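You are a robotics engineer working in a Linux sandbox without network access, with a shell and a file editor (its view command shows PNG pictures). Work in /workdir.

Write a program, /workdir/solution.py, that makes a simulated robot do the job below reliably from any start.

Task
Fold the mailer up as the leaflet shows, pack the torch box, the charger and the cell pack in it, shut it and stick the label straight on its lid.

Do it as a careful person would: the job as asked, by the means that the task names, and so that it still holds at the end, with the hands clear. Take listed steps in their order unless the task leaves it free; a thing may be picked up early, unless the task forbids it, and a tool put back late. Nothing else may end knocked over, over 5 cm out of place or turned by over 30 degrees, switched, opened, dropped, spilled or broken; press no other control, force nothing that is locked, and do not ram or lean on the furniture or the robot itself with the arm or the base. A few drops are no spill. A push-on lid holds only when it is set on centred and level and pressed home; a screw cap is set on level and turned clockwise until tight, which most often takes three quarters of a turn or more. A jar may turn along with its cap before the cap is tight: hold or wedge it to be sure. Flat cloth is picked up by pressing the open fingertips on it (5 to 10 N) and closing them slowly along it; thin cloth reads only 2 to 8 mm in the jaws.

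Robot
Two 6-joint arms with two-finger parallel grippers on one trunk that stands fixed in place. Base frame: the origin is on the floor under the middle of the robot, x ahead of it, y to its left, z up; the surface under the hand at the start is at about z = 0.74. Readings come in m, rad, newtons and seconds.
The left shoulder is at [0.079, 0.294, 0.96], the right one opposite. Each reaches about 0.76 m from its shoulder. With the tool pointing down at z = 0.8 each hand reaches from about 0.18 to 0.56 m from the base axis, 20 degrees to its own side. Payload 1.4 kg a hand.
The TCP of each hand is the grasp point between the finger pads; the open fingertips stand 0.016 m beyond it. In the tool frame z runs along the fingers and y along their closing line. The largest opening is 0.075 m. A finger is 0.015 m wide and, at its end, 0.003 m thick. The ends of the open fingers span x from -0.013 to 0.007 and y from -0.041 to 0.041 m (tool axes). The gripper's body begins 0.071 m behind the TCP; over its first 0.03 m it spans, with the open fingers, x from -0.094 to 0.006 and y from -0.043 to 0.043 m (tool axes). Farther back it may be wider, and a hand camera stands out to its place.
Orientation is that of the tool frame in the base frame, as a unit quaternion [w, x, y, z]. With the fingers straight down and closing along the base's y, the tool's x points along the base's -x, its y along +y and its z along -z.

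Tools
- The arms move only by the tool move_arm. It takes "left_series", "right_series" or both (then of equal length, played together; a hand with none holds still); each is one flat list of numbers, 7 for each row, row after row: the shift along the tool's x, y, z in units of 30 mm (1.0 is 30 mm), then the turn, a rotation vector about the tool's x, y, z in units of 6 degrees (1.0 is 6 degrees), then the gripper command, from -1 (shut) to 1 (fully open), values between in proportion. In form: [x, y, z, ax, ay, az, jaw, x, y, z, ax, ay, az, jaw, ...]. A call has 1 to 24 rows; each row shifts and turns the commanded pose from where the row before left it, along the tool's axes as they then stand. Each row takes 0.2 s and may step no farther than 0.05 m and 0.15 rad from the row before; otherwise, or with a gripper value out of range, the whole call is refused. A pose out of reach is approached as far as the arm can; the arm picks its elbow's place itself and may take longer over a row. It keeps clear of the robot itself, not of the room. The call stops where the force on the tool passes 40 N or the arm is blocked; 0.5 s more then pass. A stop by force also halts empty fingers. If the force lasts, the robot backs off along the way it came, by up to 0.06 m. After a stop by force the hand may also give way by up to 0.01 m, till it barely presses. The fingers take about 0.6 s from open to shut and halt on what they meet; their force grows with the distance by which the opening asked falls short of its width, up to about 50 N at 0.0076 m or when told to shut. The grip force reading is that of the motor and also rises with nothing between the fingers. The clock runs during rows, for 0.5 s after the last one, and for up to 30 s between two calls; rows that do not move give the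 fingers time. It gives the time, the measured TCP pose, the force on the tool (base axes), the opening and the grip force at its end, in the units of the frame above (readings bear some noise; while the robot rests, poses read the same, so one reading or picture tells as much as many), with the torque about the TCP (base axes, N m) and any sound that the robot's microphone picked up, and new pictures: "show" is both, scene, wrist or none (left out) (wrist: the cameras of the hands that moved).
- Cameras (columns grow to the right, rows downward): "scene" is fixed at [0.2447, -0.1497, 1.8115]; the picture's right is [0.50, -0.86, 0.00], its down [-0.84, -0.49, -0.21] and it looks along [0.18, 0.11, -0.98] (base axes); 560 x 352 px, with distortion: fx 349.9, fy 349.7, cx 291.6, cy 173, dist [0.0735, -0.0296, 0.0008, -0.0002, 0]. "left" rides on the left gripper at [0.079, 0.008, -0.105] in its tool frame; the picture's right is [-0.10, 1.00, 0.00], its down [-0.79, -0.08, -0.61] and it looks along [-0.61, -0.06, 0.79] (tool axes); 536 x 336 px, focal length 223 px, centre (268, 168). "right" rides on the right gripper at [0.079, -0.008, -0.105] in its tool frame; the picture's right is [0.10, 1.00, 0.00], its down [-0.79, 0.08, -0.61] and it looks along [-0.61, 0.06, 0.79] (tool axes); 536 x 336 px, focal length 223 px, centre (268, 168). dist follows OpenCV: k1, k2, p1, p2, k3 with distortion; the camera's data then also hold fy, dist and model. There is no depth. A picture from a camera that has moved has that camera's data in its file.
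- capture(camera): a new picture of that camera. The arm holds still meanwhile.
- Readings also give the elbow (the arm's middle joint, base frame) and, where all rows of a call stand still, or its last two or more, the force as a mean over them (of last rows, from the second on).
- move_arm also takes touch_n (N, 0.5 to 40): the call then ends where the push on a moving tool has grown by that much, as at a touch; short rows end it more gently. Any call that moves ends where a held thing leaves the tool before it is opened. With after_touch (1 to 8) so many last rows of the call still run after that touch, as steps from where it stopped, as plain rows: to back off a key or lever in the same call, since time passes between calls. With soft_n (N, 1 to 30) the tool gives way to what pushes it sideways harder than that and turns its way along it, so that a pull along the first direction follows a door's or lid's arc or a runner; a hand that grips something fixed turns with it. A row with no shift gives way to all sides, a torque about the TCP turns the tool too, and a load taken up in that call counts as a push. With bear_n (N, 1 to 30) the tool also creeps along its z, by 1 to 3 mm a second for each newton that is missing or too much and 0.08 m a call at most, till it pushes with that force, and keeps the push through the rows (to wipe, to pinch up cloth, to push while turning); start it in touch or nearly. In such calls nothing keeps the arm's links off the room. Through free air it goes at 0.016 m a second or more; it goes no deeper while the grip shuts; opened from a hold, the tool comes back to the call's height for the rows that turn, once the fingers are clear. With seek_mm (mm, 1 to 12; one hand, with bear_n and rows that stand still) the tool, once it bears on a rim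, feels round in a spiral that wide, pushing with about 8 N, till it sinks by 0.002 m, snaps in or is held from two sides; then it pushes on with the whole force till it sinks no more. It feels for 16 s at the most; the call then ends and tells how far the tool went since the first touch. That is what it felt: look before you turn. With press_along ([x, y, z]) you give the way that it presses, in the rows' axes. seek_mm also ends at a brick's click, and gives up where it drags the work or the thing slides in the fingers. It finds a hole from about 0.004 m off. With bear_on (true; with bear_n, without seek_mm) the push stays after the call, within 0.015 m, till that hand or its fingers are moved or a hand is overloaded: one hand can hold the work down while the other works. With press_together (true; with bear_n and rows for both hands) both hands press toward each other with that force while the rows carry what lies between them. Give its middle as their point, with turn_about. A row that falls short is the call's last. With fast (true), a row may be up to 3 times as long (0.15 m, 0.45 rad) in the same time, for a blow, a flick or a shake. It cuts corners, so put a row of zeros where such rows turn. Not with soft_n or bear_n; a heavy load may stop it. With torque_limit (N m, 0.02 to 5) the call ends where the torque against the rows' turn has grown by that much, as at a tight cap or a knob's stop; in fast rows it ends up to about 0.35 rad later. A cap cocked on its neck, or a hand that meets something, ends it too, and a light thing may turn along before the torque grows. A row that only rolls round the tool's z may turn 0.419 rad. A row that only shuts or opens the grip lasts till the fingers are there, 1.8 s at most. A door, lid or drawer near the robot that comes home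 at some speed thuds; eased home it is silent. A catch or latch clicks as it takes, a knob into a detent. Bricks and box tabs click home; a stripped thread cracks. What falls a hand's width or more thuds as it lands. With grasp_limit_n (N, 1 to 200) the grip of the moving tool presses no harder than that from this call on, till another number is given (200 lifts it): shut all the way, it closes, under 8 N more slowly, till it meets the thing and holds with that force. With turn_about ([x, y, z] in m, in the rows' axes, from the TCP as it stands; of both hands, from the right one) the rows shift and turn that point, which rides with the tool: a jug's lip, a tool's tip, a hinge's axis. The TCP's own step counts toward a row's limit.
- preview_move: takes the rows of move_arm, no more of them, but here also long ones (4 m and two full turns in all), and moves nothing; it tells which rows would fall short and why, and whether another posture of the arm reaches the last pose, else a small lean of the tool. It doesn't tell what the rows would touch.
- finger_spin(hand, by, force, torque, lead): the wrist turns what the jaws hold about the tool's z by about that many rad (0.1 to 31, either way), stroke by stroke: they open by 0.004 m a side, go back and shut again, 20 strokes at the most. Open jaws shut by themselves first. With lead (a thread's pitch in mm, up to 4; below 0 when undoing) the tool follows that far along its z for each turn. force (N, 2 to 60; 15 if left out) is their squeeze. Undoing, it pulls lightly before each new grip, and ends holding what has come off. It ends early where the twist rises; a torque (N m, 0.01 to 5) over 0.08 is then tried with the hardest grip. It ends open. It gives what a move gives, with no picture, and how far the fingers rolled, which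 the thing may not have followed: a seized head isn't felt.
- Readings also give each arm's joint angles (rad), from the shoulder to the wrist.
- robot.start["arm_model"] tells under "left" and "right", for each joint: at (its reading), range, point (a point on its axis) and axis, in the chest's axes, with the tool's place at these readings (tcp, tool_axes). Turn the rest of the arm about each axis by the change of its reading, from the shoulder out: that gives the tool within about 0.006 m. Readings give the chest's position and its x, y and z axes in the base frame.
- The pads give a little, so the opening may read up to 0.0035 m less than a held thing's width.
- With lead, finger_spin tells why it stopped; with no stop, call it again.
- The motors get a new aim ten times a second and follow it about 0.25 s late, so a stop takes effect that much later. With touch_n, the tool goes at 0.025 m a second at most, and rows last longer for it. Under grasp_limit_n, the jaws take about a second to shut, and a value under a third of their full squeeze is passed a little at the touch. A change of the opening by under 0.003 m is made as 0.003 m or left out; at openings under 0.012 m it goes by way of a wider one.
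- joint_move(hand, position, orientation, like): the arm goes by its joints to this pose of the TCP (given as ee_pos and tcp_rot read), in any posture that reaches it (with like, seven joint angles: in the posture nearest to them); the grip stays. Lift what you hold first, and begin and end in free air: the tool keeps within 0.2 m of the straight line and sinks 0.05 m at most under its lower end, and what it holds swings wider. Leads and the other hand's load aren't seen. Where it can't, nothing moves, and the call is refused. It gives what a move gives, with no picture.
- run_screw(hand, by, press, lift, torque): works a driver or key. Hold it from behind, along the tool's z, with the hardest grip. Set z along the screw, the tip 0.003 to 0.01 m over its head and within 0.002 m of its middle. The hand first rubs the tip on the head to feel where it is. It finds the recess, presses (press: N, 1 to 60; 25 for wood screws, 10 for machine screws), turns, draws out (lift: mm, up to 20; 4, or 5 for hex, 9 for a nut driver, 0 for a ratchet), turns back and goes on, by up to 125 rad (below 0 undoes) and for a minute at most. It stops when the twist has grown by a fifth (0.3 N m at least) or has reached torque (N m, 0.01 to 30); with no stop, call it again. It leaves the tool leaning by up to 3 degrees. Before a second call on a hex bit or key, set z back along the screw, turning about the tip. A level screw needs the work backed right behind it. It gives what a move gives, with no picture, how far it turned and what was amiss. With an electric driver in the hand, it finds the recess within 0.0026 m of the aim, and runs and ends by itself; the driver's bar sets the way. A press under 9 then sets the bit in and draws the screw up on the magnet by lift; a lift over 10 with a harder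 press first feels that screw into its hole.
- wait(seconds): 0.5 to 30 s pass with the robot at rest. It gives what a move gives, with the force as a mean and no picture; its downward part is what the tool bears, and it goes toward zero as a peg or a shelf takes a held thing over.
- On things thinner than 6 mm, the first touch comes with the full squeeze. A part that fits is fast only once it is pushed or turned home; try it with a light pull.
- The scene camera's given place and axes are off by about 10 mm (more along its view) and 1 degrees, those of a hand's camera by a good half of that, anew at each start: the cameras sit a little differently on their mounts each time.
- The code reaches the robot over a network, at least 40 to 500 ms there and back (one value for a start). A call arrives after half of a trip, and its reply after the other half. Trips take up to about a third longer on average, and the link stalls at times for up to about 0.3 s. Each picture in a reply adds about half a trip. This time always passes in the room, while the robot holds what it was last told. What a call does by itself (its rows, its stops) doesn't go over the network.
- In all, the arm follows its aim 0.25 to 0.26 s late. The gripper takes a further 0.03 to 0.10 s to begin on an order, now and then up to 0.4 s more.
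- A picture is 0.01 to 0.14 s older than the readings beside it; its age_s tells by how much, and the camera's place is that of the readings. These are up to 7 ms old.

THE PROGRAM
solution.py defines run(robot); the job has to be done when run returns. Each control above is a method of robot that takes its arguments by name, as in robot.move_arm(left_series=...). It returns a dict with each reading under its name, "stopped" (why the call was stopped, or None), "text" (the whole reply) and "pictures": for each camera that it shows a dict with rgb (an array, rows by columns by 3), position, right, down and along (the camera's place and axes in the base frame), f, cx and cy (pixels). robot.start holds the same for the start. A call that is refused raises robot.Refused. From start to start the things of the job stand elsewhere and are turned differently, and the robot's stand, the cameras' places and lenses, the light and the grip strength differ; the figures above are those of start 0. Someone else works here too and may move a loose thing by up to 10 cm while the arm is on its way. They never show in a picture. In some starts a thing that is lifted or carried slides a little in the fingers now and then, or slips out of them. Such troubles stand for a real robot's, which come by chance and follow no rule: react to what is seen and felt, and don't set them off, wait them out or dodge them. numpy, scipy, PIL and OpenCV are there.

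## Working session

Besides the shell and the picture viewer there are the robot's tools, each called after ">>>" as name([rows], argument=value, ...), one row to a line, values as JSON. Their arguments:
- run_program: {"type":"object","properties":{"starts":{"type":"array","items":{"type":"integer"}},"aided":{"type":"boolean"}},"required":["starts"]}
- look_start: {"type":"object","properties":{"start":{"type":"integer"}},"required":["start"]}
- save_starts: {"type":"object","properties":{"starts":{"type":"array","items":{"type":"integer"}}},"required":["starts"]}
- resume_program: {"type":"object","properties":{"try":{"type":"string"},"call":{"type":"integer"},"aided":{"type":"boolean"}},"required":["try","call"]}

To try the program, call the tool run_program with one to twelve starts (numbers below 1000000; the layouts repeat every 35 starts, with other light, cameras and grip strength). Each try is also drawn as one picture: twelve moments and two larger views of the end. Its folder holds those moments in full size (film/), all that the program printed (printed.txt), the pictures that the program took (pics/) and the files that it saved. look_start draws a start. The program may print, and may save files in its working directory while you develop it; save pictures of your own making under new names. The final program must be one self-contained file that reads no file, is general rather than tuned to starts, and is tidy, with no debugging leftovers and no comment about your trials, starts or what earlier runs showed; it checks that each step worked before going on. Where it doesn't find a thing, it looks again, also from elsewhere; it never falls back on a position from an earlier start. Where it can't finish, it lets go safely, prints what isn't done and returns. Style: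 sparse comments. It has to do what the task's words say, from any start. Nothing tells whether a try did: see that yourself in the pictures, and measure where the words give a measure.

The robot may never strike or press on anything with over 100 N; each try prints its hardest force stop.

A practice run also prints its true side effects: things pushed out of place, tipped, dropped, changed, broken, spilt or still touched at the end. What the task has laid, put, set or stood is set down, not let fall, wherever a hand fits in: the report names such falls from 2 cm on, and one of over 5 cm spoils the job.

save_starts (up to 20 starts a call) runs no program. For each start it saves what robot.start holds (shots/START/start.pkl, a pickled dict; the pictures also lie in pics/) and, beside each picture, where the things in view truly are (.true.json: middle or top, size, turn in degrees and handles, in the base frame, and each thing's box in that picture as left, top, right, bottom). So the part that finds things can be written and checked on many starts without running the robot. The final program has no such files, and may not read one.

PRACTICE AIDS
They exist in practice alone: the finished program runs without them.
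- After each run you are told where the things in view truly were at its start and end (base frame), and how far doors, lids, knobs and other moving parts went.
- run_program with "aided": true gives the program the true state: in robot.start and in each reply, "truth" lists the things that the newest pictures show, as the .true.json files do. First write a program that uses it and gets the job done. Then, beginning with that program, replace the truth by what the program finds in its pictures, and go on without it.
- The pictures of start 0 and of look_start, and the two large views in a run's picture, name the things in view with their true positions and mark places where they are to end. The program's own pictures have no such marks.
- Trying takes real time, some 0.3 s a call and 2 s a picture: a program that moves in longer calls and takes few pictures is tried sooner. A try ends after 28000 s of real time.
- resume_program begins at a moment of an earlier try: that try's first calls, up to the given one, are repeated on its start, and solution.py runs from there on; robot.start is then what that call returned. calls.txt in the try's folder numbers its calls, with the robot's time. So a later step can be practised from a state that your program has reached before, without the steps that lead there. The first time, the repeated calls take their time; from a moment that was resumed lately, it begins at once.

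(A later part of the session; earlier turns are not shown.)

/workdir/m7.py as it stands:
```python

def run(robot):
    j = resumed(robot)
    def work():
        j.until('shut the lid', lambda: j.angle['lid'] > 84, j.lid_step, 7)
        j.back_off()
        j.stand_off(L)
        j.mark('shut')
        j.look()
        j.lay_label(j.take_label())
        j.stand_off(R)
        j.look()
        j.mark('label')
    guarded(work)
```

```bash
cd /workdir && ls && cat b.sh && wc -l lib.py card.py see.py world.py eyes.py hands.py sites.py job.py job2.py devh.py m6.py m7.py
```

```text
b.sh
cal1.py
cal2.py
calibs.py
cam.py
card.py
clr.py
crop.py
dev.py
devh.py
dk.py
dry.py
dry2.py
dry3.py
eyes.py
geo.py
hands.py
hs.sh
job.py
job2.py
layouts.pkl
lg.sh
lib.py
lidp.py
ll.sh
m1.py
m2.py
m3.py
m4.py
m5.py
m6.py
m7.py
mk.sh
mont.py
old
opt1.py
opt2.py
opt3.py
outl.py
pb.py
pe.py
pics
poses.pkl
pr.sh
rec.py
res.py
resume.py
runs
see.py
shots
sites.py
solution.py
start0
stats.py
t1.py
t2.py
t3.py
t4.py
t5.py
ti.py
tp.py
tp2.py
tp3.py
v
world.py
xl.py
#!/bin/bash
# b.sh main.py : builds the dev solution, with cached calibrations
python - <<'P'
import glob,pickle,base64,zlib
C={}
for f in sorted(glob.glob('runs/*/calib.pkl')):
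    try: k,v=pickle.load(open(f,'rb')); C[k]=v
    except Exception: pass
open('calibs.py','w').write('\nCALIBS = pickle.loads(zlib.decompress(base64.b64decode(%r)))\n'%base64.b64encode(zlib.compress(pickle.dumps(C))))
P
./mk.sh lib.py card.py see.py world.py eyes.py hands.py sites.py job.py job2.py devh.py calibs.py "$@"
   296 lib.py
    65 card.py
   296 see.py
    98 world.py
   227 eyes.py
   204 hands.py
   176 sites.py
   441 job.py
   312 job2.py
   132 devh.py
     6 m6.py
    14 m7.py
  2267 total
```

```bash
cd /workdir && cat job2.py
```

```text
    def fetch(self):
        """Brings the open box back to where it is packed and shut."""
        self.until('take hold of the box', lambda: self.holder == L, lambda: self.hold_front(L))
        self.carry('packing')
        self.let_go(L, 0.034)
        for hand in HANDS:
            self.stand_off(hand)
        self.look()

    def astray(self):
        return spread(self.M, self.sites['packing']) > 0.045

    def pack(self, name, u, shove=0):
        """Sets an item on the mailer's floor at u, after sliding it there by `shove` to make room (mm)."""
        if self.astray():
            self.fetch()
        margin, hand, G = self.best_grasp(name, [self.find(name)], grasps((35, 30, 40)))
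        if margin < 0.002:
            self.park(name, card_balls(self.M, self.angle) + [0, 0, 0, 0.03])
            _, hand, G = self.best_grasp(name, [self.things[name]], grasps((35, 30, 40)))
        held = self.pick(hand, name, G)
        if held is None:
            return
        place = lambda u: self.M @ flat(u / 1000, 0.005, np.pi * (G[1, 0] > 0), 0.003)
        try:
            self.lift(hand)
            self.approach(**{hand: lambda: (raised(place(u + shove) @ held, 0.08), 0)})
            self.settle(hand, raised(place(u + shove) @ held, 0.08))
            self.go(hand, raised(self.cmd[hand], -0.068), step=0.015)
            if shove:
                self.go(hand, frame(-self.M[:3, 0] * shove / 1000) @ self.cmd[hand], step=0.008)
            self.go(hand, raised(self.cmd[hand], -0.015), step=0.005, rest=1)
            self.say('put', hand)  #d
            self.release(hand, name, place(u), 0.085)
            self.record('packed', CAMERAS, name=name)  #d
            self.say('at', self.true_place(name))  #d
            self.packed.append(name)
        except Slipped:
            self.lose(hand, name)
        self.stand_off(hand)

    def riding(self, panel, G, **angles):
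        """The pose G, given for the upright lid, carried along with `panel`."""
        return self.M @ fold({**self.angle, **angles})[panel] @ inv(fold({'B': 90})[panel]) @ inv(self.M) @ G

    def grip_edge(self, hand, panel, G, jaw):
        """Takes a panel of the standing lid from above, with fingers that never lean toward the robot."""
        def pose(rise=0):
            T = self.riding(panel, G)
            back = max(0.03 - T[:3, 2] @ self.M[:3, 1], 0)
            return about(apply(T, TIP), self.M[:3, 0] * back) @ T @ frame(-EZ * rise)
        self.travel(hand, pose(0.055), jaw)
        self.look(**{name: (self.angle[name], 6) for name in ('lid', panel)})
        self.go(hand, [pose(0.05), pose()], step=0.02)
        self.go(hand, (pose(), 0), rest=6, grasp_limit_n=32)
        self.say('grip', hand)  #d
        if not self.holds(hand, 0.003, 0.002):
            self.let_go(hand, jaw, 0.055)
            self.look(**{name: (self.angle[name], 12) for name in ('lid', panel)})
            return False
        return True

    def bend_wing(self, hand):
        """Gives a wing a first bend, by its top edge."""
        name, G = 'w' + hand[0].upper(), lambda: self.at(hand, -124, 61.5, 146, (0, 30, 0))
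        pose = lambda wing, rise=0: self.riding(name, G(), B=90, lid=0, **{name: wing}) @ frame(-EZ * rise)
        if self.grip_edge(hand, name, G(), 0.05):
            self.go(hand, [pose(w) for w in (35, 50, 70, 85, 102, 80, 55) if self.reach(hand, pose(w)) > 0.003], step=0.012)
            self.say('bent', hand)  #d
            self.go(hand, [(pose(*a), 0.025) for a in ((55,), (54,), (53,), (52, 0.06))], step=0.02)
            self.follow()
            self.look(lid=(0, 6), **{name: (47, 10)})
            self.say('wing')  #d

    def pinch_wing(self, hand):
        """Sweeps a wing in from the side and pinches it against the lid, so that it stays square to it."""
        def pose(wing, r, behind, force=0, jaw=None):
            jaw = r * np.sin(rad(wing)) + behind + 3 if jaw is None else jaw
            p = self.on_panel('lid', -92 - r * np.cos(rad(wing)), 195, -behind)
            return self.at(hand, *p, (0, 57, self.angle['B'] + self.angle['lid'] - 90), max(jaw, 6) / 2, (force, 0, 0)), jaw / 1000

        def sweep(*way, **options):
            brace = [self.bracing(level, EX * SIDE[hand] * 0.6 * a[3]) for a in way]
            self.insist(**{hand: [pose(*a) for a in way], self.holder: brace}, **options)
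            self.say(way[-1][0], hand)  #d
        level = self.cmd[self.holder]
        self.travel(hand, *pose(14, 62, 10))
        sweep((25, 38, 10, 0), (50, 36, 10, 1), (70, 38, 9, 3), step=0.008)
        sweep((90, 42, 8, 4), (115, 44, 5, 4), step=0.008)
        sweep((135, 44, 2, 3), step=0.008)
        sweep((150, 40, 0, 2), (165, 37, 0, 1), (175, 36, 0, 0, 0), step=0.002, rest=4, grasp_limit_n=30)
        self.insist(**{hand: [pose(*a) for a in ((160, 38, 2), (135, 44, 6), (100, 42, 9), (70, 45, 10), (35, 66, 12))]}, step=0.008)
        self.follow()
        self.look(lid=(self.angle['lid'], 6), **{'w' + hand[0].upper(): (88, 8)})
        self.say('wing')  #d

    def backstop(self, u=-45, v=68, z=35):
        return self.at(R, u, v, z, (90, 4 + (v - 68) / 2, -38))

    def back_up(self):
        """Sets a finger behind the back wall."""
        if not self.backed:
            self.travel(R, self.backstop(-75, 90, 45), 0)
            self.go(R, [self.backstop(v=78), self.backstop()], step=0.015)
            self.backed = True

    def back_off(self):
        if self.backed:
            self.go(R, [self.backstop(v=82), self.backstop(-90, 90, 70)], step=0.02)
            self.backed = False

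    def bend_tuck(self):
        """Bends the tuck flap forward by its edge, and the lid back under it."""
        G = lambda: self.at(L, -10, 61.5, 214, (0, 47, 0))
        grasp = lambda turn, lid, rise=0: self.riding('tuck', G(), B=90, lid=lid, tuck=turn - lid) @ frame(-EZ * rise)
        if not self.grip_edge(L, 'tuck', G(), 0.06):
            return
        level, way = self.cmd[R], [(40, -13, 2), (55, -20, 3), (68, -26, 3.5), (77, -30, 3.5), (85, -32, 3.5)]
        way = [(self.pushing(L, grasp(*a), self.M[:3, 1] * force), force) for *a, force in way if self.reach(L, grasp(*a)) > 0.004]
        self.insist(left=[T for T, _ in way], right=[self.bracing(level, EY * 0.6 * force) for _, force in way], step=0.012)
        self.say('turned', len(way), L)  #d
        self.insist(left=[grasp(66, -15), grasp(62, 2)], right=level, step=0.012)
        self.go(L, [(grasp(62, 2), 0.03)] * 2 + [grasp(60, 2, 0.055)], step=0.02)
        self.follow()
        self.look(lid=(0, 8), tuck=(58, 10))
        self.mark('tuck')  #d

    def astride(self, lid, depth, jaw, behind=0, tilt=0, force=0, along=0):
        """The left hand over the lid's edge; its rear finger lies `depth` mm down the lid."""
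        p = self.on_panel('lid', 6, 244 - depth, -behind, B=90, lid=lid)
        return self.at(L, *p, (0, 59, lid - tilt), max(jaw, 6) / 2, (0, along * 0.3, -force - along)), jaw / 1000

    def vee(self, lid, force):
        return self.astride(lid, 45, 50, 0, 28, force)

    def take_lid(self):
        """The front finger folds the tuck flap over, until flap and lid lie between the fingers; true if they do.

        The lid meanwhile leans on the right hand by its wing."""
        def crease(lid, tuck, force, behind, r=47):
            tilt = np.interp(tuck, [40, 85, 110], [8, 22, 26])
            jaw = (r * np.sin(rad(tuck)) + behind + 3) / np.cos(rad(tilt))
            return self.astride(lid, jaw * np.sin(rad(tilt)) - r * np.cos(rad(tuck)), jaw, behind, tilt, along=force)
        lid, tuck = min(self.angle['B'] + self.angle['lid'] - 90, PROPPED), min(self.angle['tuck'], 70)
        first, jaw = crease(lid, tuck - 25, 0, 18)
        self.travel(L, raised(first, 0.03), jaw)
        self.go(L, [first, crease(lid, tuck - 3, 0, 16), crease((lid + PROPPED) / 2, tuck + 2, 1, 16), crease(PROPPED, tuck + 6, 1.5, 16)], step=0.01)
        self.say('landed', L)  #d
        for way in ([(82, 3.5, 13), (93, 4.5, 10)], [(103, 4.5, 7, 46), (111, 4, 4, 45)]):
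            self.go(L, [crease(PROPPED, *a) for a in way], step=0.006)
            self.say(way[-1][0], L)  #d
        self.insist(left=[self.vee(PROPPED, 3), self.vee(PROPPED - 7, 3)], step=0.004, rest=2)
        _, ahead, high = apply(inv(self.M) @ self.pose(L), TIP) - apply(inv(self.M) @ self.vee(PROPPED - 7, 0)[0], TIP)
        self.follow()
        self.look(lid=(PROPPED - 7, 6), tuck=(116, 12))  #d
        self.say('vee', ahead, high, L)  #d
        return abs(ahead) < 0.02 and high < 0.024

    def shut_lid(self):
        """Holds lid and tuck flap between the fingers, and brings them down into the box."""
        if not self.take_lid():
            self.insist(left=[self.vee(12, 0), self.astride(10, 30, 70, 10, 22), self.astride(6, -70, 70, 15, 10)], step=0.015)
            self.look(lid=(8, 8), tuck=(60, 15))
            return
        self.let_go(R, 0.026)
        self.back_up()
        self.say('backed', R)  #d
        for way in ([(20, 3), (28, 4), (40, 4)], [(54, 4), (68, 5)]):
            self.insist(left=[self.vee(*a) for a in way], step=0.01)
            self.say('lowered', way[-1][0], L)  #d
        for jaw, tilt in ((52, 39), (54, 50), (60, 60), (72, 66)):
            self.insist(left=self.astride(71, 48, jaw, 0, tilt, 6), step=0.006)
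        self.say('tilted', L)  #d
        self.press_lid()

    def press_lid(self, force=16):
        self.go(L, [self.astride(90, 48, 72, 0, 85, f) for f in (6, force)], step=0.008, rest=3)
        self.say('pressed', L)  #d
        self.go(L, [self.astride(90, 48, 72, 10, 85), self.astride(90, 48, 72, 70, 85)], step=0.015)
        self.look(lid=(88, 8), tuck=(92, 3), wL=(90, 2), wR=(90, 2))
        self.say('shut')  #d

    def lid_step(self):
        if self.angle['lid'] > 60:
            self.travel(L, *self.astride(self.angle['lid'], 48, 72, 30, self.angle['lid'] - 5))
            return self.press_lid(22)
        hand = R if self.angle['wR'] < 80 else L
        wing = self.angle['w' + hand[0].upper()]
        self.back_off()
        self.steady(OTHER[hand], -27, 40, 47)
        self.carry('packing')
        if wing < 32:
            self.bend_wing(hand)
        elif wing < 80:
            self.pinch_wing(hand)
        elif self.angle['tuck'] < 48:
            self.bend_tuck()
        else:
            self.shut_lid()

    def label_grip(self, P, style, bend, pitch, jaw=0, back=0):
        """The pose whose lower finger lies under a near corner of a label at P, turned up by `bend`."""
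        corner, lean = style
        b, p, turn = rad(bend), rad(pitch), ori(90 - 90 * corner, lean, corner * (90 - pitch))
        tip = vec(30 * corner, -16 - 31.7 * np.cos(b), 31.7 * np.sin(b)) + (13 - back) * vec(0, np.cos(p), -np.sin(p))
        return P @ frame((tip + jaw / 2 * vec(0, np.sin(p), np.cos(p))) / 1000 - turn @ TIP, turn), jaw / 1000

    def label_place(self, style):
        return self.M @ frame([0.015 if style[0] < 0 else 0, 0.002, 0.0645])

    def laying(self, style, slope, rise=0, back=0):
        """The held label slopes down to its far edge, which lies on the lid."""
        P = self.label_place(style)
        tilt = about(apply(P, [0, 0.0475, 0]), -P[:3, 0] * rad(slope))
        return raised(tilt @ self.label_grip(P, style, 22 - slope, 22 - slope, 0, back)[0], rise / 1000)

    def label_ways(self):
        """For each style of grip: the margin with which it takes the label, its pitch, and how far it can turn the label up."""
        P = self.things['feeder'] @ LABEL_ON_FEEDER

        def ease(style, pitch, top):
            way = [(-14, pitch, 45, 70), (-14, pitch, 45), (pitch, pitch, 0), (top, top, 0), (top, top, 0, 50)]
            margin = min(0.03, *(self.reach(R, self.label_grip(P, style, *a)[0]) for a in way))
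            return margin - 1e-4 * (abs(style[1] - 10) + abs(pitch - 35) + 4 * (88 - top) + 10 * style[0] + 10)
        styles = [(corner, lean) for corner in (-1, 1) for lean in range(-20, 35, 10)]
        return {s: max((ease(s, p, t), p, t) for p in (25, 35, 45, 55, 65, 72) for t in (88, 80, 72)) for s in styles}

    def label_margins(self, ways):
        """A function that tells each style's margin for a place of the box."""
        poses = {s: [inv(self.M) @ self.laying(s, *a) for a in ((22, 40), (2, 6, 30))] for s in sorted(ways, key=ways.get)[-7:]}
        return lambda M: {s: min(ways[s][0], *(self.reach(R, M @ T) for T in some)) + 0.1 * ways[s][0] for s, some in poses.items()}

    def take_label(self):
        """Takes the label's free edge between the fingers and peels it up off the feeder."""
        label = lambda: self.things['feeder'] @ LABEL_ON_FEEDER
        self.find('feeder')
        ways = self.label_ways()
        margins = self.label_margins(ways)(self.M)
        style = max(margins, key=margins.get)
        _, pitch, top = ways[style]
        self.say('label', style, pitch, top, margins[style])  #d
        at = lambda *a: self.label_grip(label(), style, *a)
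        jaw = min(18 + 13 * np.tan(rad(pitch)) + 12 / np.cos(rad(pitch)), 75)
        self.until('get at the label', lambda: self.hover(R, 'feeder', at(-14, pitch, jaw)[0], jaw / 1000), lambda: None)
        self.go(R, at(-14, pitch, jaw, 30), step=0.015)
        self.settle(R, at(-14, pitch, jaw, 30)[0])
        off = self.cmd[R] @ inv(at(-14, pitch, jaw, 30)[0])
        shifted = lambda *way: [(off @ T, w) for T, w in (at(*a) for a in way)]
        self.go(R, shifted((-14, pitch, jaw)), step=0.01, rest=1)
        self.say('under', apply(inv(label()) @ self.pose(R), TIP) * 1000, apply(inv(label()) @ at(-14, pitch, jaw)[0], TIP) * 1000, self.label_state())  #d
        self.go(R, shifted(*[(b, pitch, jaw) for b in np.linspace(0, pitch, 4)]), step=0.005, rest=1)
        self.go(R, shifted(*[(pitch, pitch, w) for w in np.linspace(jaw, 0, 7)]), step=0.005, rest=3, grasp_limit_n=40)
        self.record('label', CAMERAS)  #d
        self.say('gripped', self.width(R), self.label_state())  #d
        for p, force in [(p, f) for p in (60, 72, 80, 88) for f in (3, 6) if pitch <= p <= top]:
            way = label()[:3, :3] @ vec(0, -np.cos(rad(p)), np.sin(rad(p)))
            self.go(R, forcing(R, off @ at(p, p)[0], way * force, TIP), step=0.008, rest=2)
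            gone = (apply(self.pose(R), TIP) - apply(at(p, p)[0], TIP)) @ way
            self.say('peel', p, force, gone, self.robot.truth.get('label', {}).get('tilt'))  #d
            if gone > 0.01:
                break
        self.go(R, raised(self.pose(R), 0.07), step=0.008)
        self.record('label', CAMERAS)  #d
        self.say(self.label_state())  #d
        return style

    def lay_label(self, style):
        """Lays the label on from its far edge, pins it with the other hand, lets go and presses it down all over."""
        def press(u, v, z, force=0):
            u, v, _ = apply(inv(self.M) @ self.label_place(style), [u / 1000, v / 1000, 0]) * 1000
            return self.at(L, u, v, z, (90, 5, -28), 0, (0, 0, -force))
        sheet = vec(*[[u, v, 0, 0.008] for u in (-0.045, 0, 0.045) for v in (-0.045, 0, 0.045)])
        self.load[R] = placed(inv(self.label_grip(np.eye(4), style, 0, 0)[0]), sheet)
        self.approach(left=lambda: (self.at(L, -120, -40, 200, (0, 30, 0)), 0), right=lambda: (self.laying(style, 22, 40), 0))
        self.settle(R, self.laying(style, 22, 40))
        off = self.cmd[R] @ inv(self.laying(style, 22, 40))
        self.go(R, off @ self.laying(style, 22, 15), step=0.01)
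        self.record('label', CAMERAS)  #d
        self.say(self.label_state())  #d
        self.go(R, [off @ self.laying(style, a) for a in (22, 15, 8, 2)], step=0.004, rest=2)
        self.say(self.label_state())  #d
        self.load[R] = NOTHING
        self.travel(L, press(-25, 28, 100))
        self.go(L, [press(-25, 28, 75), press(-25, 28, 64), press(-25, 28, 64, 10)], step=0.008, rest=2)
        self.go(R, (off @ self.laying(style, 2, 6), 0.014), rest=3)
        self.go(R, [off @ self.laying(style, 2, *a) for a in ((3, 28), (45, 30))], step=0.006)
        self.go(L, [press(-25, 28, 64), press(-25, 28, 80)], step=0.01)
        self.stand_off(R)
        self.say(self.label_state())  #d
        for u, v in ((0, 32), (32, 32), (32, 0), (0, 0), (-32, 0), (-32, -32), (0, -32), (32, -32)):
            self.go(L, [press(u, v, 80), press(u, v, 64), press(u, v, 64, 10), press(u, v, 64, 10), press(u, v, 64), press(u, v, 80)], step=0.012)
        self.stand_off(L)
        self.record('label', CAMERAS)  #d
        self.say(self.label_state())  #d

    def prepare(self):
        margins = self.label_margins(self.label_ways())
        self.plan(lambda M: max(margins(M).values()))

    def finish(self):
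        self.fetch()
        self.packed, self.backed = [], False
        for name, u, shove in (('torch box', -36, 0), ('charger', -10, 25), ('cell pack', 37, 0)):
            self.until('pack the ' + name, lambda: name in self.packed, lambda: self.pack(name, u, shove), 5)
        self.mark('packed')  #d
        self.until('shut the lid', lambda: self.angle['lid'] > 84, self.lid_step, 14)
        self.back_off()
        self.stand_off(L)
        self.mark('shut')  #d
        self.lay_label(self.take_label())
        self.mark('label')  #d
```

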